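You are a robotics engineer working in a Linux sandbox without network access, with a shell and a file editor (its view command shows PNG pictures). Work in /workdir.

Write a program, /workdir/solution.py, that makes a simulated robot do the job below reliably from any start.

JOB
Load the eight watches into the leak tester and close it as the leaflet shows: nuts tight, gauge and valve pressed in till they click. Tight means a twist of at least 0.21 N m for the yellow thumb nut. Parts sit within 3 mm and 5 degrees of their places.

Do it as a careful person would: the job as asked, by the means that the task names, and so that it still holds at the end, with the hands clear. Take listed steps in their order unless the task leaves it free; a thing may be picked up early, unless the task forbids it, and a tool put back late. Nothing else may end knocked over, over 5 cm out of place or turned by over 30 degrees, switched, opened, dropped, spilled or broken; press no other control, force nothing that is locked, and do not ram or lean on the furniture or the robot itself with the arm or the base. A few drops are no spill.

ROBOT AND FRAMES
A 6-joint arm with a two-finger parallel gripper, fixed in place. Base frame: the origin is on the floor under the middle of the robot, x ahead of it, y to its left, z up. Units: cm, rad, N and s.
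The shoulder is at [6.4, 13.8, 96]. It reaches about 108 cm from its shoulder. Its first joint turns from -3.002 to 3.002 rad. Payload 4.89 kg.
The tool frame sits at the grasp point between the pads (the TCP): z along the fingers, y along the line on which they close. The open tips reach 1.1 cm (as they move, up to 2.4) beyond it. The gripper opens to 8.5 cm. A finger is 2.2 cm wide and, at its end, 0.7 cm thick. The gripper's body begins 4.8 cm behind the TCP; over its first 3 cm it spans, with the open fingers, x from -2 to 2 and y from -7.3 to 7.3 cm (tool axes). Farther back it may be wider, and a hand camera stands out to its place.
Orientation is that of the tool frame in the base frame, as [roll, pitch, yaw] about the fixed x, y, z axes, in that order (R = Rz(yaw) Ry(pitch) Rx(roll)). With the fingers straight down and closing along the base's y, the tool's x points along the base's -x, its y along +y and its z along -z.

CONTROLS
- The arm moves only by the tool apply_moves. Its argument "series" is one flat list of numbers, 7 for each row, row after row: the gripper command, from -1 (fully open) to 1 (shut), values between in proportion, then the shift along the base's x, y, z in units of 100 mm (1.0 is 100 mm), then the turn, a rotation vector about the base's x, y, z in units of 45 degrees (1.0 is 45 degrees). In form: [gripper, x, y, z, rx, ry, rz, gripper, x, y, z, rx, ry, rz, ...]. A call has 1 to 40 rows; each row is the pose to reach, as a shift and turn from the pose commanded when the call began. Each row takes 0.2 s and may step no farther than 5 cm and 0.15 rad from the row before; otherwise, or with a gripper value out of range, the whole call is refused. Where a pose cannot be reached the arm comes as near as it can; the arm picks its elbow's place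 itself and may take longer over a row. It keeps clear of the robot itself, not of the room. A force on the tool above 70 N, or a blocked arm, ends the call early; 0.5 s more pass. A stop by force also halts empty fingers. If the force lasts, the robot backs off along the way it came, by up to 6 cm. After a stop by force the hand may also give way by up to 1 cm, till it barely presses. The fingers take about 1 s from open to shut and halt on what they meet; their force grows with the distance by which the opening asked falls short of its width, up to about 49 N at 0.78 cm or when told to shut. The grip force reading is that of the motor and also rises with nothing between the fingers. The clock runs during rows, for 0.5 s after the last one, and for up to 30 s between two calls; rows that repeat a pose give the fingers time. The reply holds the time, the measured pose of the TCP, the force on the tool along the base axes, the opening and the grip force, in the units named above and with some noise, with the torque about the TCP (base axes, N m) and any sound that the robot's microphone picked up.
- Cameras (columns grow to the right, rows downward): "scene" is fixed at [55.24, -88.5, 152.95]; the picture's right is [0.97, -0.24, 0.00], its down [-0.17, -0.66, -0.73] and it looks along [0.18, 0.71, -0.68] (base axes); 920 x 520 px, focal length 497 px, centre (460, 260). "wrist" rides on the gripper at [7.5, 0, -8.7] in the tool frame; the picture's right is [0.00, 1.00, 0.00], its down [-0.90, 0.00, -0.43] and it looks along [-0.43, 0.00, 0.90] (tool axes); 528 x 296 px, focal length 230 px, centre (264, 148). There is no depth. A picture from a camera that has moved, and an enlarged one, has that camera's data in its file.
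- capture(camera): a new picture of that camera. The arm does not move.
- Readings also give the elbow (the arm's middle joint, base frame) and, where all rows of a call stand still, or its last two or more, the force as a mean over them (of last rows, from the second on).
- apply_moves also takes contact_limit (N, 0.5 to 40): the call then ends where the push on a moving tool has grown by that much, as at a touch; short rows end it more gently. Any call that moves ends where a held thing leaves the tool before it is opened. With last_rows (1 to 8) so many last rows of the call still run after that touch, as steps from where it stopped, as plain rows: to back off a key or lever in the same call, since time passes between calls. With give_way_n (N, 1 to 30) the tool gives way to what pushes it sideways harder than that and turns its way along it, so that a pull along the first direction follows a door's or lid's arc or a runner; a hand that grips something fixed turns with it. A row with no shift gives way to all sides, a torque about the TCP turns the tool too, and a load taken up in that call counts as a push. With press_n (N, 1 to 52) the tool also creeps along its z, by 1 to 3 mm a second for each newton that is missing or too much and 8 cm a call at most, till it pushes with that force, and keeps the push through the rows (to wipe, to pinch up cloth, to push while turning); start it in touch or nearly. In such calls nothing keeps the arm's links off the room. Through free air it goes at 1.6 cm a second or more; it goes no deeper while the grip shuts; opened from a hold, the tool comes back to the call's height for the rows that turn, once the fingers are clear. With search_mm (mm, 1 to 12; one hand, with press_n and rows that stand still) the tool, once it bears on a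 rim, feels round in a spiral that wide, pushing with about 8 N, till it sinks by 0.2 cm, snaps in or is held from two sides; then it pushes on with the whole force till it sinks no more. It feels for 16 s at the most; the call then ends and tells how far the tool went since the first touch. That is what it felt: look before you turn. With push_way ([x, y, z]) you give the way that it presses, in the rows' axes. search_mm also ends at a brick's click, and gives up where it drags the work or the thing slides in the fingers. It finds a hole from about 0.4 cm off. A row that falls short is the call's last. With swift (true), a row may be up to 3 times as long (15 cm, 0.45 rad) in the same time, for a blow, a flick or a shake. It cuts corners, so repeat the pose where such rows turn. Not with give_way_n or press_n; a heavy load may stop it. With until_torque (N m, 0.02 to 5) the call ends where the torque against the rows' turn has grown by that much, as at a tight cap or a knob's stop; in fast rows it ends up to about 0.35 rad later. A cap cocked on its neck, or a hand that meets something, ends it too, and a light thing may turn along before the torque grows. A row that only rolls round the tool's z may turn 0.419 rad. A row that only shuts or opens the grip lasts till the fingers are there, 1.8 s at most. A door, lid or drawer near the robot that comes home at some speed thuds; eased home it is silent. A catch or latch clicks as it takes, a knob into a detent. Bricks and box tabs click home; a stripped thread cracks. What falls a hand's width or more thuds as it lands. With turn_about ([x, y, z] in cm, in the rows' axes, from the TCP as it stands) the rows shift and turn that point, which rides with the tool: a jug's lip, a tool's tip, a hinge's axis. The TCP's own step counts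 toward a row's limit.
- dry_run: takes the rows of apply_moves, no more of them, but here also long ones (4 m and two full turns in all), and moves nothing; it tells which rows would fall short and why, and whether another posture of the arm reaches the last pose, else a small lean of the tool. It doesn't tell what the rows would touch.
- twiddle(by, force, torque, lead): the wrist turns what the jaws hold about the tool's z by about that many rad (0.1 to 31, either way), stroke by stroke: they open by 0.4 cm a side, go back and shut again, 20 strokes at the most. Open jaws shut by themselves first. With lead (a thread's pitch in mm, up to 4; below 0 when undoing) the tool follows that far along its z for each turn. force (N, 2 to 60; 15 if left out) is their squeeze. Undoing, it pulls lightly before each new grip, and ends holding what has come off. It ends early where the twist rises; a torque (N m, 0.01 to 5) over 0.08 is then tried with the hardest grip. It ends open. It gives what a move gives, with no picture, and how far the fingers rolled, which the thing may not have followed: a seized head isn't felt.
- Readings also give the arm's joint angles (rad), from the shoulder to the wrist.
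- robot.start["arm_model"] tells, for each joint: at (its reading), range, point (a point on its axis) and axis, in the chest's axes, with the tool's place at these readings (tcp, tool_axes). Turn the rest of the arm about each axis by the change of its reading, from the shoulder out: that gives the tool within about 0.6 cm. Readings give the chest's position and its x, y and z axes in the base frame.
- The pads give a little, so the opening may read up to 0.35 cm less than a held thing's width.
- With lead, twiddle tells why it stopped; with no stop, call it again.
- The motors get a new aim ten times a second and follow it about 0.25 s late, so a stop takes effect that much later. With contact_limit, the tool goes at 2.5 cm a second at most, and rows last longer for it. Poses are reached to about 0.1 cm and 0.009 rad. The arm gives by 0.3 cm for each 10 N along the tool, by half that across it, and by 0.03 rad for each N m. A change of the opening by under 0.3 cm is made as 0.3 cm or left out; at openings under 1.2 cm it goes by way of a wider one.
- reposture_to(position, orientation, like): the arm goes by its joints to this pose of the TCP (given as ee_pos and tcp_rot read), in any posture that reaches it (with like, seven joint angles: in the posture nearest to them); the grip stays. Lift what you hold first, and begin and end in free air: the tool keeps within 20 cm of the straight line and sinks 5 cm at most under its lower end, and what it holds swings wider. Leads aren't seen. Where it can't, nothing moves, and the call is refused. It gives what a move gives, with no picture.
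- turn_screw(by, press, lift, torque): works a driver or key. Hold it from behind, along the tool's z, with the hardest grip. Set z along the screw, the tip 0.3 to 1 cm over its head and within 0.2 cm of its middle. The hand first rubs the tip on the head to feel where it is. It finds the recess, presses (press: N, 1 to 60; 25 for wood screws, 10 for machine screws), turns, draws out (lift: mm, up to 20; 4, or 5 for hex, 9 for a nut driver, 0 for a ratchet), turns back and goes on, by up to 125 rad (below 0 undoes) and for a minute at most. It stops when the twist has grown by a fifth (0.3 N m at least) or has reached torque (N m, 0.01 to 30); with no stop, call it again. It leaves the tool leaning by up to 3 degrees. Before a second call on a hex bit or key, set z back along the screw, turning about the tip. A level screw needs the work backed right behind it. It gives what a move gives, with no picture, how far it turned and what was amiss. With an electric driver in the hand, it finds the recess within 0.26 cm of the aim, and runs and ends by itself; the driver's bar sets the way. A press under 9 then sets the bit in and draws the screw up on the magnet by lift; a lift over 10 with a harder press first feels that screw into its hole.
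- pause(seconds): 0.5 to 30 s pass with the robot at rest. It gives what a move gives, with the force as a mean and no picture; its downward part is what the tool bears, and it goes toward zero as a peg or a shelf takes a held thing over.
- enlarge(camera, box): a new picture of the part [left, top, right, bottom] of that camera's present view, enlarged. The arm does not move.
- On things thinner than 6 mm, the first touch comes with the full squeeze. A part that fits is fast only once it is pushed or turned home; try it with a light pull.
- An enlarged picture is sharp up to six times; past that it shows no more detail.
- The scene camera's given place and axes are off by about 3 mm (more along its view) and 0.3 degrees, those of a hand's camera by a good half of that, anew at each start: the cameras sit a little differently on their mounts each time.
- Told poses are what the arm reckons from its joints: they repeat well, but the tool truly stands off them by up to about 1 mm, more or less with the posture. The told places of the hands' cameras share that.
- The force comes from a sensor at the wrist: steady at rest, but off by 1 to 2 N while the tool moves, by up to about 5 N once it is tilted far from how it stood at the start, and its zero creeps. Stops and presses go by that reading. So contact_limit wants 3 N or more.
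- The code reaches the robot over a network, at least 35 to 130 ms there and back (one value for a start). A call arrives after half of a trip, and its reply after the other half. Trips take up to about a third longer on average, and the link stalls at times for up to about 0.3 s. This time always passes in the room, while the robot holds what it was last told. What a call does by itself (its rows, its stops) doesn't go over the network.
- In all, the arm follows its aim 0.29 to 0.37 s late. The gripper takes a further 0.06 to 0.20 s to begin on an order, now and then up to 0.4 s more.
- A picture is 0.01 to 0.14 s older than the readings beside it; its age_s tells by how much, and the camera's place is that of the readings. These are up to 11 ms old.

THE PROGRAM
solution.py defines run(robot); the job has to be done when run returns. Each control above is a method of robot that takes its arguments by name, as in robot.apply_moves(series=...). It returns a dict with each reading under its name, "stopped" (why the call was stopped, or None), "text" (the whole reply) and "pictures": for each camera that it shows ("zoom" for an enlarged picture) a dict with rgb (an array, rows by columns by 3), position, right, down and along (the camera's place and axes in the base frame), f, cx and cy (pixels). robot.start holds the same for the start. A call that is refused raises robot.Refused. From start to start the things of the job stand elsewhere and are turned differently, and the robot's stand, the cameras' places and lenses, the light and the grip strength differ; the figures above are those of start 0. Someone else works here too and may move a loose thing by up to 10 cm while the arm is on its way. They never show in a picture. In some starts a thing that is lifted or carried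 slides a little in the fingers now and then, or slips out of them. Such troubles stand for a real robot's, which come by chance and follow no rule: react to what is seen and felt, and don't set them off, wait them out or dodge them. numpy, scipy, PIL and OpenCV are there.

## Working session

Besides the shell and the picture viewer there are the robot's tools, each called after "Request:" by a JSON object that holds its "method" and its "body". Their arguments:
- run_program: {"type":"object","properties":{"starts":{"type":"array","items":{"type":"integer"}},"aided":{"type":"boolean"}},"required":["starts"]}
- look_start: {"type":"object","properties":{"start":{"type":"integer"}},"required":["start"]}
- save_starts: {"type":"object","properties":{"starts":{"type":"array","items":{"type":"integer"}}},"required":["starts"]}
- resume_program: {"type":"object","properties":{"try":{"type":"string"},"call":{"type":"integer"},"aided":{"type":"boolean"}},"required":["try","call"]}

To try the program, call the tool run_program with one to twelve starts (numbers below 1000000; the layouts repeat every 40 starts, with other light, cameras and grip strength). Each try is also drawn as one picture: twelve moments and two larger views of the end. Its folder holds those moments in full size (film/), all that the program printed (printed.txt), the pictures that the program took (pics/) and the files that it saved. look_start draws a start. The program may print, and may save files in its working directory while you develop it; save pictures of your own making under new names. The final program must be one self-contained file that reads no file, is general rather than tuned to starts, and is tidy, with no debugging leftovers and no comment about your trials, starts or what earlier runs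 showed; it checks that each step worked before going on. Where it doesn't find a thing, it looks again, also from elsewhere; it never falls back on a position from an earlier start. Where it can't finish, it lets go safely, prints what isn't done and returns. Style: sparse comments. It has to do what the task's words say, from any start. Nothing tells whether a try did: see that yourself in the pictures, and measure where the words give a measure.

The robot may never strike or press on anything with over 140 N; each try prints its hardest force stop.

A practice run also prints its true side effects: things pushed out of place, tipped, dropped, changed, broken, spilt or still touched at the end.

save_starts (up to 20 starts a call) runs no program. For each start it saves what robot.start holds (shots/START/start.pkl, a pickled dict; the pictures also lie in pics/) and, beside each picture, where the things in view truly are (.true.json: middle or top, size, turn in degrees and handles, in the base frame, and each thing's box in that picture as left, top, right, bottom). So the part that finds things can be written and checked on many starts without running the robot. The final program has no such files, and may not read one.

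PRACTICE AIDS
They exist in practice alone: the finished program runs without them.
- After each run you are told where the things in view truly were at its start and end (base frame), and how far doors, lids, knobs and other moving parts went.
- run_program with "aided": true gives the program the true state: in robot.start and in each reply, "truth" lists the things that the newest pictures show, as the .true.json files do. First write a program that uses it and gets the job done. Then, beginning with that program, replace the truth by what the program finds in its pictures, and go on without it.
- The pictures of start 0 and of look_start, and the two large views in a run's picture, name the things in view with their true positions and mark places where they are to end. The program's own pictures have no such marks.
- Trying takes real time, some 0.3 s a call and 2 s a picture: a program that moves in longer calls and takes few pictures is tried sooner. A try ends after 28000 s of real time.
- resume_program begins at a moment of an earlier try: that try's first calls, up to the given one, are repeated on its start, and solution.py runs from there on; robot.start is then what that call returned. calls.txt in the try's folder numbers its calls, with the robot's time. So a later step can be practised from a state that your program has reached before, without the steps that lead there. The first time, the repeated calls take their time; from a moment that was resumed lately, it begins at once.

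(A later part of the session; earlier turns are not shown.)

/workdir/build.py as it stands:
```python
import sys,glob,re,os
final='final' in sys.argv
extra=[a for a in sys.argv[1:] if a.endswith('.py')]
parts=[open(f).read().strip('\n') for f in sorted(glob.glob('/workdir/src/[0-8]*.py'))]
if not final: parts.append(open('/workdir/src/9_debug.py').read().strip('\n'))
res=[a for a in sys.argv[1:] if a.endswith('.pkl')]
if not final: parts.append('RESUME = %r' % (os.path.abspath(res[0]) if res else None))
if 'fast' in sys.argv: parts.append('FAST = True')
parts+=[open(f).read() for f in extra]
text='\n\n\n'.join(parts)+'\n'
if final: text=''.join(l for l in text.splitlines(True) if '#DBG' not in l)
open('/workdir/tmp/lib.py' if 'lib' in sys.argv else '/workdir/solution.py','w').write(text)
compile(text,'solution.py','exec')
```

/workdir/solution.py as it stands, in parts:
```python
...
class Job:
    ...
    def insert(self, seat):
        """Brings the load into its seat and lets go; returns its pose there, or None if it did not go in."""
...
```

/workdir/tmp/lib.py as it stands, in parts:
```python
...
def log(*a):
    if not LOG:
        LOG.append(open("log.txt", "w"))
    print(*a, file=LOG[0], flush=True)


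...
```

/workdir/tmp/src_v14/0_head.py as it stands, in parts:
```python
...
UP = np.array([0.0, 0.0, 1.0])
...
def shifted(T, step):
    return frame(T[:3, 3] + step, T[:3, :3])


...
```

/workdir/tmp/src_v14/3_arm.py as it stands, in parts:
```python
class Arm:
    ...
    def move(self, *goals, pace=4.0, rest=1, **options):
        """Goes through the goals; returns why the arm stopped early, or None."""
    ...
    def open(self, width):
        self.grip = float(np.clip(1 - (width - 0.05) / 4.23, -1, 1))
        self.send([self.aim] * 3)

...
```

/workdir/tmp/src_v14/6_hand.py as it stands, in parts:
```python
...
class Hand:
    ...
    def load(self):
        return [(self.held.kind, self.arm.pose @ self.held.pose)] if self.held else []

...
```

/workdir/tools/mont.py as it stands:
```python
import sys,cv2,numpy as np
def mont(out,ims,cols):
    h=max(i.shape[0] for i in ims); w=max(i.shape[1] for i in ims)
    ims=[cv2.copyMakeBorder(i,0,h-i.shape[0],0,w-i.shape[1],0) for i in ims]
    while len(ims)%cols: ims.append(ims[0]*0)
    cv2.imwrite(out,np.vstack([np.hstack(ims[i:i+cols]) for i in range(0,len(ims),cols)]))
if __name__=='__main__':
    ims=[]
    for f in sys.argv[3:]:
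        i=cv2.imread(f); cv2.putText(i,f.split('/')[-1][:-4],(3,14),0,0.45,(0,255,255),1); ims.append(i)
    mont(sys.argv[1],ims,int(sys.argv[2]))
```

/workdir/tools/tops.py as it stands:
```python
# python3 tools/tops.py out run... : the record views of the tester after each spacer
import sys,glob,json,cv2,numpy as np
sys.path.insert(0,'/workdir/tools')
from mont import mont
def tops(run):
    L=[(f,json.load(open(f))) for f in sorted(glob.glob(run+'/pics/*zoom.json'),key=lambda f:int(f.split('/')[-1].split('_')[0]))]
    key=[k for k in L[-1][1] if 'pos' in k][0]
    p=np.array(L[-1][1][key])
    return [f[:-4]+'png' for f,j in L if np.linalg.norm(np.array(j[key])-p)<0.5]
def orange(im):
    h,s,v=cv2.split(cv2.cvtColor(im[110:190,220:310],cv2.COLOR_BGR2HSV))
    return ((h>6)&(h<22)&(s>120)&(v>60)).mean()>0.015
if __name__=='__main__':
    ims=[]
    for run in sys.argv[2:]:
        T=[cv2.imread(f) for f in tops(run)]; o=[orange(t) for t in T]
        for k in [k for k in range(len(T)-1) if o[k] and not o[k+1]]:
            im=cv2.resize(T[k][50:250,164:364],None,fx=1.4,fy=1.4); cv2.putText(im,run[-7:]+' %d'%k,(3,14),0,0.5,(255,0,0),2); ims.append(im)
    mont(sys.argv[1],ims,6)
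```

```bash
cd /workdir && sed -n 1,451p src/2_vision.py
```

```text
MAT_COLOUR = np.array([0.5, 1.0, 0.89])


def hsv(rgb):
    return cv2.split(cv2.cvtColor(cv2.GaussianBlur(rgb.astype(np.float32), (0, 0), 0.8), cv2.COLOR_RGB2HSV))


def mat_gain(picture):
    """The channel gains that give the mat in a picture its own colour."""
    hue, sat, value = hsv(picture["rgb"])
    mat = (hue > 100) & (hue < 212) & (sat > 0.3) & (value > 25)
    gain = MAT_COLOUR / (np.median(picture["rgb"][mat], axis=0) + 1) if mat.mean() > 0.05 else np.ones(3)
    return gain / gain.mean()


def balanced(rgb, gain):
    """An image without its colour cast; a burnt-out channel is never left the darkest."""
    even = (rgb * gain).astype(np.float32)
    return np.where(rgb > 249, np.maximum(even, np.median(even, axis=2, keepdims=True)), even)


class View:
    """A picture with its camera; mount is the hand camera's offset from its given place."""

    def __init__(self, picture, mount=None, gain=1.0, tool=None, width=8.5, level=70.0):
        self.rgb, self.level = balanced(picture["rgb"], gain), level
        self.size = np.array(self.rgb.shape[1::-1])
        self.f, self.centre = picture["f"], np.array([picture["cx"], picture["cy"]])
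        axes = np.column_stack([picture[k] for k in ("right", "down", "along")])
        self.given = frame(picture["position"], Rotation.from_matrix(axes).as_matrix())
        self.tool, self.hand = tool, hand_boxes(width)
        self.cache = {}
        self.remount(np.eye(4) if mount is None else mount)

    def remount(self, mount):
        self.pose = self.given @ mount
        self.eye = self.pose[:3, 3]

    def project(self, points):
        q = (points - self.eye) @ self.pose[:3, :3]
        return q[..., :2] / np.maximum(q[..., 2:], 0.5) * self.f + self.centre

    def scale(self, point):
        return self.f / max((point - self.eye) @ self.pose[:3, 2], 1.0)

    def inside(self, uv, border=3):
        return ((uv > border) & (uv < self.size - border)).all(-1)

    def sample(self, image, uv):
        at = (uv.reshape(-1, uv.shape[-2], 2) - 0.5).astype(np.float32)
        return cv2.remap(image, at, None, cv2.INTER_LINEAR).reshape(uv.shape[:-1] + image.shape[2:])

    def behind_hand(self, points):
        if self.tool is None:
            return np.zeros(len(points), bool)
        local = carry(inverse(self.tool), points)[:, None]
        d = carry(inverse(self.tool), self.eye) - local + 1e-9
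        boxes = self.hand[:-3]
        ta, tb = (boxes[:, 0] - 0.05 - local) / d, (boxes[:, 1] + 0.05 - local) / d
        enter, leave = np.minimum(ta, tb).max(2), np.maximum(ta, tb).min(2)
        return (np.minimum(leave, 1) > np.maximum(enter, 0)).any(1)

    def sees(self, points, others=()):
        seen = self.inside(self.project(points)) & ~self.behind_hand(points)
        for kind, T in others:
            back = inverse(T)
            seen &= ~SHAPES[kind].hides(carry(back, points), carry(back, self.eye), 0.06)
        return seen

    def edges(self, kind, T, others=()):
        shape, eye = SHAPES[kind], carry(inverse(T), self.eye)
        P, tangent = shape.facing(eye)
        free = ~shape.hides(P, eye, -0.04)
        P, tangent = P[free], tangent[free]
        if shape.skin is not None:
            P, tangent = (np.vstack(pair) for pair in zip((P, tangent), shape.silhouette(eye)))
        P, tangent = carry(T, P), tangent @ T[:3, :3].T
        seen = self.sees(P, others)
        P, tangent = P[seen], tangent[seen]
        uv = self.project(P)
        along = unit(self.project(P + 0.01 * tangent) - uv)
        return P, uv, np.stack([-along[:, 1], along[:, 0]], 1)

    def grain(self, blur, faint=False):
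        """Edge direction (as a doubled angle) times a saturating strength; faint edges are saturated first."""
        blur = 2 ** (round(2 * np.log2(max(blur, 1.0))) / 2)
        if faint and (blur, faint) not in self.cache:
            self.cache[blur, faint] = cv2.GaussianBlur(self.grain(1.0), (0, 0), 0.7 * blur)
        if (blur, faint) not in self.cache:
            smooth = cv2.GaussianBlur(self.rgb, (0, 0), blur)
            gx, gy = (cv2.Sobel(smooth, -1, *d) * blur / 8 for d in ((1, 0), (0, 1)))
            xx, xy, yy = (gx * gx).sum(2), (gx * gy).sum(2), (gy * gy).sum(2)
            floor = 2 * np.sqrt(np.median(xx + yy)) + 3
            self.cache[blur, faint] = np.dstack([xx - yy, 2 * xy]) / (xx + yy + floor ** 2)[..., None]
        return self.cache[blur, faint]

    def strength(self, uv, normal, blur, faint=False):
        doubled = np.stack([normal[:, 0] ** 2 - normal[:, 1] ** 2, 2 * normal.prod(1)], 1)
        return (self.sample(self.grain(blur, faint), uv) * doubled).sum(-1)

    def offsets(self, uv, normal, reach):
        """How far along each normal the nearest clear edge lies, and whether there is one."""
        if "smooth" not in self.cache:
            self.cache["smooth"] = cv2.GaussianBlur(self.rgb, (0, 0), 0.7)
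        s = np.arange(-reach - 1.5, reach + 1.6, 0.5)
        line = uv[:, None] + s[:, None] * normal[:, None]
        side = normal[:, None, ::-1] * [1, -1]
        profile = sum(self.sample(self.cache["smooth"], line + k * side) for k in (-1, 0, 1)) / 3
        g, s = np.linalg.norm(profile[:, 2:] - profile[:, :-2], axis=2), s[1:-1]
        before, mid, after = g[:, :-2], g[:, 1:-1], g[:, 2:]
        peaks = mid * ((mid >= before) & (mid > after))
        at = np.arange(len(g)), (peaks / (peaks + 12) * np.exp(-(s[1:-1] / reach) ** 2 / 2)).argmax(1)
        shift = (before[at] - after[at]) / np.minimum(before[at] - 2 * mid[at] + after[at], -1e-6) / 4
        found = s[1:-1][at[1]] + shift
        clear = self.strength(uv + found[:, None] * normal, normal, 1.0) > 0.12
        return found, clear & (peaks[at] > 2)

    def slopes(self, P, normal):
        """How far each edge moves along its normal for a shift of its point."""
        q = (P - self.eye) @ self.pose[:3, :3]
        local = np.column_stack([normal, -(normal * q[:, :2]).sum(1) / q[:, 2]]) * self.f / q[:, 2:]
        return local @ self.pose[:3, :3].T

    def mask(self, name):
        if name not in self.cache:
            hue, sat, value = hsv(self.rgb)
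            burnt = value > 238
            mat = (hue > 125) & (hue < 192) & (sat > 0.2) & ~burnt
            level = self.level = np.median(value[mat]) if mat.mean() > 0.25 else self.level
            masks = {"mat": mat, "bare": ~mat,
                     "red": ((hue > 340) | (hue < 15)) & (sat > 0.42) & (value > 25),
                     "orange": (hue > 15) & (hue < 39 + 23 * burnt) & (sat > 0.5 - 0.15 * burnt) & (value > 40),
                     "gold": (hue > 36) & (hue < 72) & (sat > 0.3) & (value > 35),
                     "brass": (hue > 22) & (hue < 110) & (sat > 0.25),
                     "blue": (hue > 198 - 20 * burnt) & (hue < 245) & (sat > 0.45) & (value > 30),
                     "white": (sat < 0.25) & (value > min(1.15 * level, 150)),
                     "cream": ~mat & (sat < 0.45) & (value > min(level, 130)),
                     "pale": (sat < 0.33) & (value > 0.9 * level), "dark": value < 1.1 * level,
                     "grey": (sat < 0.33) | (value < 0.45 * level)}
            self.cache.update({k: m.astype(np.float32) for k, m in masks.items()})
        return self.cache[name]

    def uncovered(self, things):
        free = np.ones(self.rgb.shape[:2], np.float32)
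        pieces = [carry(T, piece) for kind, T in things for piece in SHAPES[kind].pieces]
        if self.tool is not None:
            pieces += [carry(self.tool, box_corners(box)) for box in self.hand[[0, 1, 2, 4, 5, 6]]]
        for piece in pieces:
            uv = self.project(piece)
            if abs(uv).max() < 2e4:
                cv2.fillConvexPoly(free, cv2.convexHull(uv.astype(np.int32)), 0)
        return cv2.erode(free, np.ones((5, 5), np.uint8))

    def plan(self, image, z, step):
        """An image redrawn as seen from above at height z, with the place of each cell."""
        corners = np.array([[0, 0], [1, 0], [0, 1], [1, 1]]) * self.size
        rays = np.column_stack([(corners - self.centre) / self.f, np.ones(4)]) @ self.pose[:3, :3].T
        ground = self.eye[:2] + rays[:, :2] / np.maximum(-rays[:, 2:], 0.15) * (self.eye[2] - z)
        low, high = np.clip(ground.min(0), -30, 125), np.clip(ground.max(0), -30, 125)
        low[1], high[1] = np.clip([ground[:, 1].min(), ground[:, 1].max()], -120, 120)
        x, y = np.meshgrid(*(np.arange(a - step, b + step, step) for a, b in zip(low, high)), indexing="ij")
        places = np.dstack([x, y, np.full_like(x, z)])
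        return self.sample(image, self.project(places)), places


class Fit:
    """A part's pose with the share of its edges (support) and colours that agree."""

    def __init__(self, kind, pose, support=0.0, colour=0.0, seen=0, rank=0.0):
        self.kind, self.pose, self.support, self.colour, self.seen = kind, pose, support, colour, seen
        self.rank, self.scale, self.inspected, self.barred = rank, 0.0, False, []

    @property
    def middle(self):
        return SHAPES[self.kind].middle(self.pose)

    @property
    def merit(self):
        return self.support * min(1.0, self.colour / 0.8) * min(1.0, self.seen / 30)

    @property
    def evidence(self):
        return (self.merit - 0.4) * self.seen ** 0.3
    #DBG
    def __repr__(self):  #DBG
        return "%s%s s%.2f c%.2f n%d" % (self.kind, show(self.pose), self.support, self.colour, self.seen)  #DBG


FLAT = (1.0, 1.0, 0.02, 0.003, 0.003, 0.3)
LEVEL = (1.0, 1.0, 0.5, 0.003, 0.003, 0.3)
LOOSE = (1.0, 1.0, 0.3, 0.1, 0.1, 0.3)
FREE = (1.0, 1.0, 1.0, 0.3, 0.3, 0.3)


def grid(reach, count, first=(1, 0, 0), second=(0, 1, 0)):
    a, b = np.meshgrid(*[np.linspace(-reach, reach, count)] * 2)
    return np.outer(a, first) + np.outer(b, second)


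def scan(views, kind, poses, shifts, step, others=(), keep=1):
    results = []
    for T in poses:
        scores = []
        for view in views:
            P, _, normal = view.edges(kind, T, others)
            if len(P) >= 10:
                thin = slice(None, None, len(P) * len(views) // 150 + 1)
                uv, blur = view.project(P[thin] + shifts[:, None]), 0.55 * step * view.scale(T[:3, 3])
                score = view.strength(uv, normal[thin], blur, kind == "barrel").mean(1)
                scores.append(score * min(1.0, len(P) / 100) if kind in LARGE else score)
        if scores:
            score = np.sum(scores, 0)
            results.append((score.max(), shifted(T, shifts[score.argmax()])))
    return [T for _, T in sorted(results, key=lambda r: -r[0])[:keep]]


def refine(views, kind, T, spread=FLAT, others=(), reach=0.25):
    """Pulls a pose onto the edges; spread is how far it may shift and turn along each axis."""
    pivot = SHAPES[kind].middle(T)
    start, x, prior = T, np.zeros(6), np.diag(np.array(spread, float) ** -2)
    for share in (1.0, 0.6, 0.3, 0.15, 0.1):
        rows, gaps, widths = [], [], []
        for view in views:
            P, uv, normal = view.edges(kind, T, others)
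            if len(P):
                width = np.clip(share * reach * view.scale(pivot), 1.5, 25)
                gap, found = view.offsets(uv, normal, width)
                slope = view.slopes(P, normal)[found]
                rows.append(np.hstack([slope, np.cross(P[found] - pivot - x[:3], slope)]))
                gaps.append(gap[found])
                widths.append(np.full(found.sum(), max(0.5, width / 4)))
        if sum(map(len, gaps)) < 8:
            return Fit(kind, T)
        x = x + robust_step(np.vstack(rows), np.concatenate(gaps), np.concatenate(widths), prior, x)
        T = shifted(about(pivot, x[3:]) @ start, x[:3])
    return judge(views, kind, T, others)


def robust_step(rows, gaps, widths, prior, x):
    step = np.zeros(len(x))
    for _ in range(6):
        weight = min(1.0, 60 / len(gaps)) / (widths ** 2 + (gaps - rows @ step) ** 2)
        step = np.linalg.solve(rows.T * weight @ rows + prior, rows.T * weight @ gaps - prior @ x)
    return step


def judge(views, kind, T, others=()):
    hits, colours, shape = [], [], SHAPES[kind]
    for view in views:
        _, uv, normal = view.edges(kind, T, others)
        if len(uv):
            slack = max(0.8, 0.035 * view.scale(T[:3, 3]))
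            gap, found = view.offsets(uv, normal, 2 * slack)
            hits += list(found & (abs(gap) < slack))
        eye = carry(inverse(T), view.eye)
        for name, P, face in shape.paint:
            P = carry(T, P[((unit(eye - P) * face).sum(1) > 0.3) & ~shape.hides(P, eye, -0.04)])
            P = P[view.sees(P, others)]
            if len(P):
                colours += list(view.sample(view.mask(name), view.project(P)))
    return Fit(kind, T, np.mean(hits) if hits else 0.0, np.mean(colours) if colours else 1.0, len(hits))


# Tilt, height of the stem's tip, and the distance from there to the bulk, of parts on their side.
LYING = {"valve": [(1.446, 0.66, 3.1)], "gauge": [(0.835, 0.24, 2.6), (1.59, 2.25, 2.8)]}


def lying(spot, yaw, tilt, height, middle):
    R = turned(UP * yaw) @ turned([0, tilt, 0])
    return frame(spot + UP * height - R[:, 2] * [middle, middle, 0], R)


def resting(kind, place, bench):
    """The poses of a part at a place, in one group for each side that it can rest on."""
    shape, spot = SHAPES[kind], np.array([place[0], place[1], bench])
    count = 1 if shape.period is None else int(np.ceil(shape.period * max(shape.radius, 3) / 0.7))
    poses = [frame(spot, yaw=k * (shape.period or 0) / count) for k in range(count)]
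    if kind == "ring":
        poses.append(frame(spot + UP * 1.3))
    groups = [poses, [overturned(kind, T) for T in poses]] if kind in ("nut", "valve", "gauge") else [poses]
    return groups + [[lying(spot, a, *way) for a in np.arange(24) * PI / 12] for way in LYING.get(kind, ())]


def match(view, kind, place, bench, reach=0.9, others=()):
    keep = 3 if kind in ("nut", "valve", "gauge") else 2
    fits = [settle([view], kind, T, others) for poses in resting(kind, place, bench)
            for T in scan([view], kind, poses, grid(reach, 11), reach / 5, others, keep)]
    return max(fits, key=lambda fit: fit.merit, default=Fit(kind, np.eye(4)))


def settle(views, kind, T, others=(), reach=0.3):
    free = kind == "ring" or tilt_of(T) > 0.1
    return refine(views, kind, T, (1.0, 1.0, 0.1, 0.03, 0.03, 0.3) if free else FLAT, others=others, reach=reach)


def refit(views, kind, T, others=(), measured=False):
    """The best fit near a pose at rest; a pose measured from several sides is kept while it fits."""
    fits = [settle(views, kind, T, others, reach) for reach in (0.1, 0.3)]
    if measured and fits[0].support > 0.6:
        return fits[0]
    if max(fit.merit for fit in fits) < 0.88:
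        spins = [about(fits[0].middle, UP * k * 0.25 / SHAPES[kind].radius) @ T for k in range(-6, 7)]
        starts = scan(views[:1], kind, spins, grid(0.75, 11), 0.15, others, keep=2)
        fits += [settle(views, kind, S, others, 0.15) for S in starts]
    return max(fits, key=lambda fit: fit.support if measured else fit.merit)


def orientations(kind):
    step = PI / 20 if kind in LARGE else PI / 10
    steepest = PI / 2 if kind in ("spacer", "barrel") else 1.3 if kind in LARGE else PI
    spins = np.arange(0.0, SHAPES[kind].period or step, step)
    for tilt in np.arange(0.0, steepest + 0.01, step):
        count = max(1, round(2 * PI * np.sin(tilt) / step))
        for towards, spin in product(np.arange(count) * 2 * PI / count, spins):
            yield turned(heading(towards) * tilt) @ turned(UP * spin)


def polish(views, kind, T, others, reach):
    T = refine(views, kind, T, FREE, others, reach).pose
    return refine(views, kind, T, FREE, others, 0.2)


def lookalikes(views, fit, others):
    heights = {WAISTS[fit.kind], SHAPES[fit.kind].height / 2} if fit.kind in SMALL else ()
    return [polish(views, fit.kind, overturned(fit.kind, fit.pose, height), others, 0.5) for height in heights]


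def lattice(step, count):
    return np.vstack([grid(step * (count - 1) / 2, count) + UP * step * k for k in range(-2, 3)])


def locate(views, kind, middle, others):
    """Fits of a part that lies in any way about a point, apart from the known ones."""
    step, count = (1.1, 9) if kind in LARGE else (0.45, 7)
    shifts = lattice(step, count)
    for T in (T for other, T in others if other == kind):
        shifts = shifts[np.linalg.norm(middle + shifts - SHAPES[kind].middle(T), axis=1) > 0.9]
    poses = [frame(middle - R[:, 2] * SHAPES[kind].height / 2, R) for R in orientations(kind)]
    starts = scan(views, kind, poses, shifts, step, keep=150)
    fits = [polish(views, kind, T, others, step) for T in starts[:14]]
    if kind == "barrel":
        starts = [T for layer in np.array_split(shifts, 5) for T in scan(views, kind, poses, layer, step, keep=30)]
    if kind in LARGE:
        fits += [polish(views, kind, T, others, 0.5) for T in scan(views, kind, starts, lattice(0.5, 5), 0.4, keep=20)]
    for fit in sorted(fits, key=lambda fit: -fit.support)[:3] if kind in SMALL else []:
        fits += lookalikes(views, fit, others)
        level = about(fit.middle, np.cross(fit.pose[:3, 2], UP) * np.sign(fit.pose[2, 2])) @ fit.pose
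        for T, reach in product((level, shifted(level, -UP * 0.3)), (0.2, 0.4)):
            fits.append(polish(views, kind, refine(views, kind, T, LEVEL, others, reach).pose, others, 0.15))
    return fits


def blobs(mask, places, least, most):
    step = places[1, 0, 0] - places[0, 0, 0]
    mask = cv2.morphologyEx(mask.astype(np.uint8), cv2.MORPH_OPEN, np.ones((3, 3)))
    mask = cv2.morphologyEx(mask, cv2.MORPH_CLOSE, np.ones((5, 5)))
    circles = map(cv2.minEnclosingCircle, cv2.findContours(mask, cv2.RETR_EXTERNAL, cv2.CHAIN_APPROX_SIMPLE)[0])
    return [places[0, 0] + [row * step, column * step, 0]
            for (column, row), radius in sorted(circles, key=lambda c: -c[1]) if least < radius * step < most]


def changed(view, before, places):
    """Where two pictures from the same standpoint differ, on a plan, whatever their exposure."""
    now, then = (cv2.GaussianBlur(v.sample(v.rgb, v.project(places)), (0, 0), 1.0) for v in (view, before))
    for k in range(3):
        levels = [np.percentile(image[..., k], np.arange(10, 81, 5)) for image in (then, now)]
        then[..., k] = np.polyval(np.polyfit(*levels, 1), then[..., k])
    ceiling = np.minimum(then.max((0, 1)), now.max((0, 1)))
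    now, then = np.minimum(now, ceiling), np.minimum(then, ceiling)
    low, high = cv2.erode(then, np.ones((3, 3))), cv2.dilate(then, np.ones((3, 3)))
    return (np.maximum(now - high, low - now) > 6 + 0.05 * then).any(2)


def placed(views, kind, goal, others):
    turns = np.arange(8) * PI / 28 if kind == "nut" else [0.0]
    starts = scan(views[:1], kind, [goal @ frame(yaw=a) for a in turns], grid(0.8, 9, UP, 0 * UP), 0.15, others, keep=2)
    fits = [refine(views, kind, T, LOOSE, others=others, reach=reach) for T in [goal] + starts for reach in (0.1, 0.35)]
    return max(fits, key=lambda fit: fit.support)


def crown_side(view, T):
    """1 if a watch has its crown on its +x side, else -1; the camera faces one of its long sides."""
    side = np.sign(carry(inverse(T), view.eye)[0])
    y, z = np.meshgrid(np.linspace(0.05, 1.25, 49), np.linspace(0.4, 0.8, 11), indexing="ij")
    patch = view.sample(view.rgb, view.project(carry(T, np.dstack([side * (1.65 + 0 * y), side * y, z]))))
    patch = cv2.GaussianBlur(patch, (0, 0), 1.5).reshape(len(y), -1)
    detail = np.std(patch - np.vander(y[:, 0], 4) @ np.polyfit(y[:, 0], patch, 3))
    contrast = min(np.sqrt(np.mean((patch[22:31].mean(0) - rim.mean(0)) ** 2)) for rim in (patch[8:14], patch[39:45]))
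    log("crown %.1f side %d" % (np.sqrt(detail * contrast), side))  #DBG
    return side if detail * contrast > 21 else -side


# Colour, height, and the radii between which the colour is present and absent.
CUES = {"base": ("bare", 1.6, (0, 10.5), (16, 18)), "ring": ("red", 1.6, (6.8, 7.8), (0, 5.5)),
        "lid": ("blue", 1.3, (0, 7.2), (7.8, 9.5)), "disc": ("bare", 0.4, (0, 6.2), (6.8, 7.8)),
        "block": ("bare", 1.8, (0, 2.4), (5.6, 6.4)), "nut": ("gold", 1.5, (0.5, 1.3), (2.2, 2.8)),
        "spacer": ("orange", 0.9, (0.6, 1.2), (1.9, 2.4)), "valve": ("red", 1.2, (0, 0.8), (1.7, 2.6)),
        "watch": ("grey", 0.8, (0, 1.6), (2.7, 3.3)), "gauge": ("bare", 2.4, (0, 1.8), (3.4, 4.0)),
        "barrel": (None, 7.0, (6.9, 7.4), (7.7, 8.2))}


def seeds(view, kind, bench, unknown):
    colour, height, present, absent = CUES[kind]
    step = 0.5 if kind in ("base", "lid") else 0.25
    image = view.mask(colour) if colour else np.log(view.rgb[..., 0] + 15)
    layers, places = view.plan(np.dstack([image * unknown, unknown]), bench + height, step)
    n = int(max(present[1], absent[1]) / step) + 1
    r = np.hypot(*np.mgrid[-n:n + 1, -n:n + 1]) * step

    def mean(low, high):
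        kernel = ((r >= low) & (r <= high)).astype(np.float32)
        total, share = cv2.split(cv2.filter2D(layers, -1, kernel / kernel.sum(), borderType=cv2.BORDER_CONSTANT))
        return total / np.maximum(share, 0.05), share

    score, share = mean(*present)
    if colour:
        score = (score - mean(*absent)[0]) * (share > 0.7)
    else:
        score = 8 * (score - np.maximum(mean(*absent)[0], mean(6.1, 6.6)[0])) * (share > 0.6)
    found = []
    while len(found) < (10 if kind in ("watch", "gauge") else 5) and score.max() > 0.4:
        place = places[np.unravel_index(score.argmax(), score.shape)]
        found.append((place, min(score.max(), 1.0)))
        score[np.linalg.norm(places - place, axis=2) < max(present[1], 2.5)] = 0
    return found


def calibrate(views, base):
    """The hand camera's mount and the base's pose that fit all views of the base together."""
    mount, x = np.eye(4), np.zeros(10)
    prior = np.diag(np.array([0.3, 0.3, 0.3, 0.005, 0.005, 0.005, 1.0, 1.0, 0.1, 0.05]) ** -2)
    start = base
    for reach in (0.6, 0.45, 0.3, 0.2, 0.1, 0.07, 0.07):
        rows, gaps, widths = [], [], []
        for view in views:
            view.remount(mount)
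            P, uv, normal = view.edges("base", base)
            width = max(1.5, reach * view.scale(base[:3, 3]))
            gap, found = view.offsets(uv, normal, width)
            P, slope, axes = P[found], view.slopes(P, normal)[found], view.pose[:3, :3]
            rows.append(np.hstack([-slope @ axes, -np.cross(P - view.eye, slope) @ axes,
                                   slope, np.cross(P - base[:3, 3], slope)[:, 2:]]))
            gaps.append(gap[found])
            widths.append(np.full(found.sum(), max(0.4, width / 4)))
        x = x + robust_step(np.vstack(rows), np.concatenate(gaps), np.concatenate(widths), prior / 8, x)
        mount = frame(x[:3], turned(x[3:6]))
        base = frame(start[:3, 3] + x[6:9], yaw=yaw_of(start) + x[9])
    for view in views:
        view.remount(mount)
    log("calibration", np.round(x, 4), [judge([v], "base", base) for v in views])  #DBG
    return mount, base
```

```bash
cd /workdir && cat > tmp/t40.py <<'E'
import glob,re,collections,numpy as np,sys
D=collections.defaultdict(list);P=[]
for f in sum((glob.glob('runs/%s_*/log.txt'%r) for r in sys.argv[1:]),[]):
    kind=None
    for l in open(f):
        if l.startswith('plan'):
            kind=l.split()[1].split('[')[0]+(' final' if ' final ' in l else ' relay')
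        if l.startswith('lowered'):
            D[kind].append([float(v) for v in re.findall(r'-?\d+\.\d+',l)])
        if l.startswith('placed watch'):
            P.append([float(v) for v in re.findall(r'-?\d+\.\d+',l)])
for k,v in sorted(D.items()):
    v=np.array(v)
    if 'final' in k: print(k,len(v),np.percentile(v[:,2],[0,2,10,50,90,98,100]).round(2))
P=np.array(P); print('watch placed z',np.percentile(P[:,-3],[0,2,50,90,98,100]),'tilt',np.percentile(P[:,-1],[50,80,90,98,100]))
E
python3 tmp/t40.py 044 050 053 054; grep -n "def grips" -A62 src/5_plan.py
```

```text
barrel final 94 [-0.02 -0.01  0.01  0.04  0.08  0.15  0.37]
disc final 96 [-0.04 -0.03  0.    0.03  0.05  0.07  0.08]
gauge final 47 [0.06 0.07 0.1  0.13 0.18 1.01 1.11]
lid final 48 [-0.06 -0.05 -0.02  0.01  0.04  0.06  0.09]
nut final 145 [-0.05 -0.03 -0.01  0.02  0.05  0.07  0.54]
ring final 49 [0.12 0.51 0.75 1.04 1.13 1.16 1.18]
spacer final 96 [-0.09 -0.06 -0.03 -0.    0.02  0.04  0.05]
valve final 47 [0.45 0.48 0.51 0.58 0.66 0.74 0.75]
watch final 392 [-0.21 -0.09 -0.02  0.08  0.19  0.22  0.25]
watch placed z [-0.23 -0.2  -0.04  0.02  0.05  0.08] tilt [0.7 2.2 2.7 3.5 4.8]
99:def grips(kind, pose, final):
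100-    """The ways to take a part, cheapest first; by the final ones it can be fitted."""
101-    tilt, found = tilt_of(pose), []
102-    if kind in LYING and 0.4 < tilt < 1.75:
103-        found += lying_grips(kind, pose, final)
104-    elif tilt < 0.75 or kind in LARGE:
105-        found += standing_grips(kind, final)
106-    if kind in SMALL and not final:
107-        found += tumbled_grips(kind, pose)
108-    return sorted(found, key=lambda grip: grip.cost)
109-
110-
111-def rest_turn(kind, grip, tilt):
112-    """How a held part is turned to be set down with a tilt, and how awkward that is for the hand."""
113-    a = np.arange(4) * PI / 2 if kind == "watch" else bearing(grip.tool[:3, 1]) + np.arange(24) * PI / 12
114-    up = (heading(a) * np.sin(tilt) + UP * np.cos(tilt)) @ grip.tool[:3, :3]
115-    lean = np.arctan2(-up[:, 0], -up[:, 2])
116-    foot = ((SHAPES[kind].hull - grip.tool[:3, 3]) @ grip.tool[:3, :3] @ up.T).min(0)
117-    tips = (hand_corners(grip.width)[[0, 4]] @ up.T).min((0, 1))
118-    possible = (lean > -1.1) & (lean < 0.92) & (abs(up[:, 1]) < 0.4) & (foot - tips < 0.25)
119-    cost = np.where(possible, 0.3 * abs(lean) + 3 * abs(up[:, 1]), np.inf)
120-    return turned(heading(a[cost.argmin()] - PI / 2) * tilt), cost.min()
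121-
122-
123-def laid(kind, R, spot):
124-    shape = SHAPES[kind]
125-    return frame(spot - R[:, 2] * [1, 1, 0] * shape.height / 2 - UP * (shape.cloud @ R[2]).min(), R)
126-
127-
128-def distance_to_hand(T, width, points):
129-    local, boxes = (points - T[:3, 3]) @ T[:3, :3], hand_boxes(width)
130-    x, y, z = local.T
131-    local = local[(abs(y) < 9.0) & (abs(x) < np.where(z < -6.7, 11.0, 3.5)) & (z < 4.0), None]
132-    outside = np.maximum(np.maximum(boxes[:, 0] - local, local - boxes[:, 1]), 0)
133-    return np.sqrt((outside ** 2).sum(2).min(initial=2.25))
134-
135-
136-@lru_cache(maxsize=None)
137-def hand_corners(width):
138-    return np.array([box_corners(box) for box in hand_boxes(width)])
139-
140-
141-def room(T, width, gap, points, floor):
142-    """The clearance of the hand coming down to a pose with a gap on either side of a part."""
143-    lowest = np.minimum(*(carry(T, hand_corners(w))[..., 2].min(1) for w in (width, width + 2 * gap)))
144-    tips, rest = lowest[[0, 1, 4, 5]].min(), np.delete(lowest, [0, 1, 4, 5]).min()
145-    if tips < floor + 0.02:
146-        return 0.0
147-    points = points[points[:, 2] > min(tips, rest - 1.0) - 0.02]
148-    clear, wide = rest - floor - 0.5, width + 2 * gap
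149-    for height, opening in ((0, wide), (0, width), (1.2, wide), (2.5, wide), (6, wide)):
150-        if clear > 0:
151-            clear = min(clear, distance_to_hand(above(T, height), opening, points))
152-    return clear
153-
154-
155-def crown_in_view(T, points):
156-    """Whether the hand camera can see the near side of a watch that is taken with a tool pose."""
157-    sight = carry(T, np.linspace((2.1, -0.6, 1.0), (7.5, 0.0, -8.7), 24))
158-    return not len(points) or cKDTree(sight).query(points)[0].min() > 0.8
159-
160-
161-class Plan:
```

```bash
cd /workdir && cat > tmp/probe1.py <<'E'
def run(robot):
    full = pickle.load(open("/workdir/shots/0/start.pkl", "rb"))
    now = robot.start
    class R:
        start = dict(full, **{k: v for k, v in now.items() if k != "pictures"})
        apply_moves = staticmethod(robot.apply_moves)
    arm = Arm(R)
    arm.grip = float(1 - (2.1 - 0.05) / 4.23)
    top = arm.pose
    top[:3, 3] = [81.13, -3.5, 85.35]
    def state():
        t = robot.enlarge(camera="scene", box=[300, 150, 700, 380])["truth"]
        return {x["name"] + str(k): (*x["centre"], x.get("yaw") or 0) for k, x in enumerate(sorted([x for x in t if "centre" in x and x["centre"][2] > 80 and ("watch" in x["name"] or "disc" in x["name"])], key=lambda x: (x["name"], round(x["centre"][0] + 2.3 * x["centre"][1]))))}
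    last = state(); log(last)
    for depth, n in ((0.08, 40), (0.6, 40)):
        out = []
        for k in range(n):
            s = arm.move(shifted(top, UP * (-1.6 - depth)), pace=0.4, contact_limit=6.0, rest=0)
            f = arm.state["force"][2]
            arm.move(top)
            new = state()
            d = [np.subtract(new[k], last[k]) for k in new if k in last]
            d = np.abs(d)
            out.append("%s%.1f/%d" % ("*" if s else "", d[:, :3].max(), np.minimum(d[:, 3], 360 - d[:, 3]).max()))
            last = new
        print(depth, " ".join(out))
E
python3 build.py tmp/probe1.py
```

```text
(no output)
```

Request:
{"method": "resume_program", "body": {"try": "055_start30", "call": 281, "aided": true}}

```text
start 30: the program ran to its end; ended at 764 s after 241 calls; force stops 0; side effects: lk spacer is still touched; picture: runs/059_start30/film.png
truly, at the start (base frame, cm): red sealing ring middle [88.8, 39.1, 75.5], turned 4.0 degrees; clear pressure barrel middle [86.5, 16.0, 77.5], turned 129.0 degrees; blue pressure lid middle [94.2, -42.3, 75.7], turned -52.0 degrees; carousel disc middle [67.0, 42.1, 74.8], turned -135.0 degrees; orange spacer middle [59.8, 6.7, 74.6], turned -58.0 degrees; sealed grey watch middle [68.7, -26.1, 74.5], turned -175.0 degrees; sealed grey watch middle [64.9, -33.5, 74.5], turned -104.0 degrees; sealed grey watch middle [60.2, -53.8, 74.5], turned 33.0 degrees; sealed grey watch middle [85.4, -20.8, 74.5], turned 53.0 degrees; carousel disc middle [67.8, 22.0, 74.8], turned -92.0 degrees; orange spacer middle [65.1, 9.8, 74.6], turned 18.0 degrees; sealed grey watch middle [65.2, -18.4, 74.5], turned -104.0 degrees; sealed grey watch middle [69.3, -48.6, 74.5], turned 140.0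 degrees; sealed grey watch middle [75.3, -26.8, 74.5], turned -63.0 degrees; sealed grey watch middle [74.6, -37.6, 74.5], turned -102.0 degrees; yellow thumb nut middle [67.0, -40.3, 74.9], turned -86.0 degrees
truly, at the end (base frame, cm): red sealing ring middle [81.1, -3.5, 75.8], turned -37.0 degrees; clear pressure barrel middle [86.5, 16.0, 77.5], turned 129.0 degrees; blue pressure lid middle [94.2, -42.3, 75.7], turned -52.0 degrees; carousel disc middle [81.0, -3.5, 77.6], turned -180.0 degrees; sealed grey watch middle [81.0, 0.5, 77.7], turned 90.0 degrees; sealed grey watch middle [81.4, -7.4, 80.6], turned -84.0 degrees; sealed grey watch middle [77.2, -4.0, 80.5], turned -173.0 degrees; carousel disc middle [81.0, -3.5, 80.4], turned -84.0 degrees; orange spacer middle [81.0, -3.5, 83.5], turned 7.0 degrees; sealed grey watch middle [80.6, 0.3, 80.5], turned 96.0 degrees; sealed grey watch middle [77.1, -3.5, 77.7], turned 179.0 degrees; sealed grey watch middle [84.8, -1.5, 80.9], turned 37.0 degrees; yellow thumb nut middle [67.0, -40.3, 74.9], turned -86.0 degrees; yellow thumb nut middle [75.5, -44.8, 74.9], turned -136.0 degrees; yellow thumb nut middle [71.7, -19.0, 74.9], turned 11.0 degrees; pressure gauge middle [66.0, -3.3, 75.5], turned 126.0 degrees
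0.08 0.0/0 4.2/95 0.0/0 *0.0/0 0.0/0 0.0/0 0.0/0 0.0/0 *0.0/0 *0.0/0 0.0/0 *0.0/1 0.0/0 0.0/0 0.1/0 0.0/0 0.0/0 *0.1/0 *0.0/0 0.1/0 0.0/0 *0.0/0 0.1/0 *0.0/0 *0.0/0 0.0/0 *0.0/0 0.0/0 0.0/0 0.0/0 0.0/0 0.0/0 0.0/0 *0.0/1 *0.1/2 0.1/0 0.1/0 0.0/0 0.0/0 0.0/0
0.6 *0.0/0 *0.0/0 *0.1/0 *0.0/0 *0.2/3 *0.1/0 *0.1/0 *0.1/0 *0.1/0 *0.1/1 *0.0/0 *0.0/0 *0.0/1 *0.1/0 *0.0/0 *0.0/0 *0.0/0 *0.0/0 *0.0/1 *0.1/0 *0.0/1 *0.1/0 *0.0/0 *0.0/0 *0.1/0 *0.0/0 *0.1/0 *0.1/0 *0.0/0 *0.0/0 *0.0/1 *0.0/0 *0.0/0 *0.1/0 *0.1/0 *0.1/0 *0.0/0 *0.1/0 *0.0/0 *0.0/0
```

```bash
cd /workdir && cp tmp/final_v14.py solution.py && head -c 900 runs/059_start30/log.txt | head -1; python3 - <<'E'
import sys,cv2,glob,json,numpy as np
sys.path.insert(0,'tools')
from mont import mont
from tops import tops
T=tops('runs/055_start30'); print([t.split('/')[-1][:3] for t in T])
pics=sorted(glob.glob('runs/055_start30/pics/*.png'),key=lambda f:int(f.split('/')[-1].split('_')[0]))
ims=[]
for t in T:
    n=int(t.split('/')[-1][:3])
    if 225<n<=308:
        f=pics[pics.index(t)-1]
        im=cv2.imread(f); im=cv2.resize(im,None,fx=1.3,fy=1.3); cv2.putText(im,f[-12:],(3,18),0,0.6,(0,0,255),2); ims.append(im)
        print(f[-12:],json.load(open(f[:-3]+'json'))['position'])
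mont('tmp/a.png',ims[-4:],2)
E
```

```text
{'carousel disc0': (81.1, -3.6, 80.4, -90.0), 'sealed grey watch1': (81.1, -7.4, 80.5, -90.0), 'sealed grey watch2': (77.2, -3.6, 80.5, 180.0), 'sealed grey watch3': (84.9, -3.6, 80.5, 0), 'sealed grey watch4': (81.0, 0.3, 80.5, 90.0)}
['041', '065', '092', '115', '135', '158', '179', '199', '223', '244', '264', '286', '308', '328', '347', '376', '399', '421', '444', '491', '513', '536']
242_zoom.png [77.49, -3.58, 98.39]
262_zoom.png [80.97, 0.08, 98.43]
284_zoom.png [69.63, -3.69, 98.35]
305_zoom.png [81.21, -7.03, 98.44]
```

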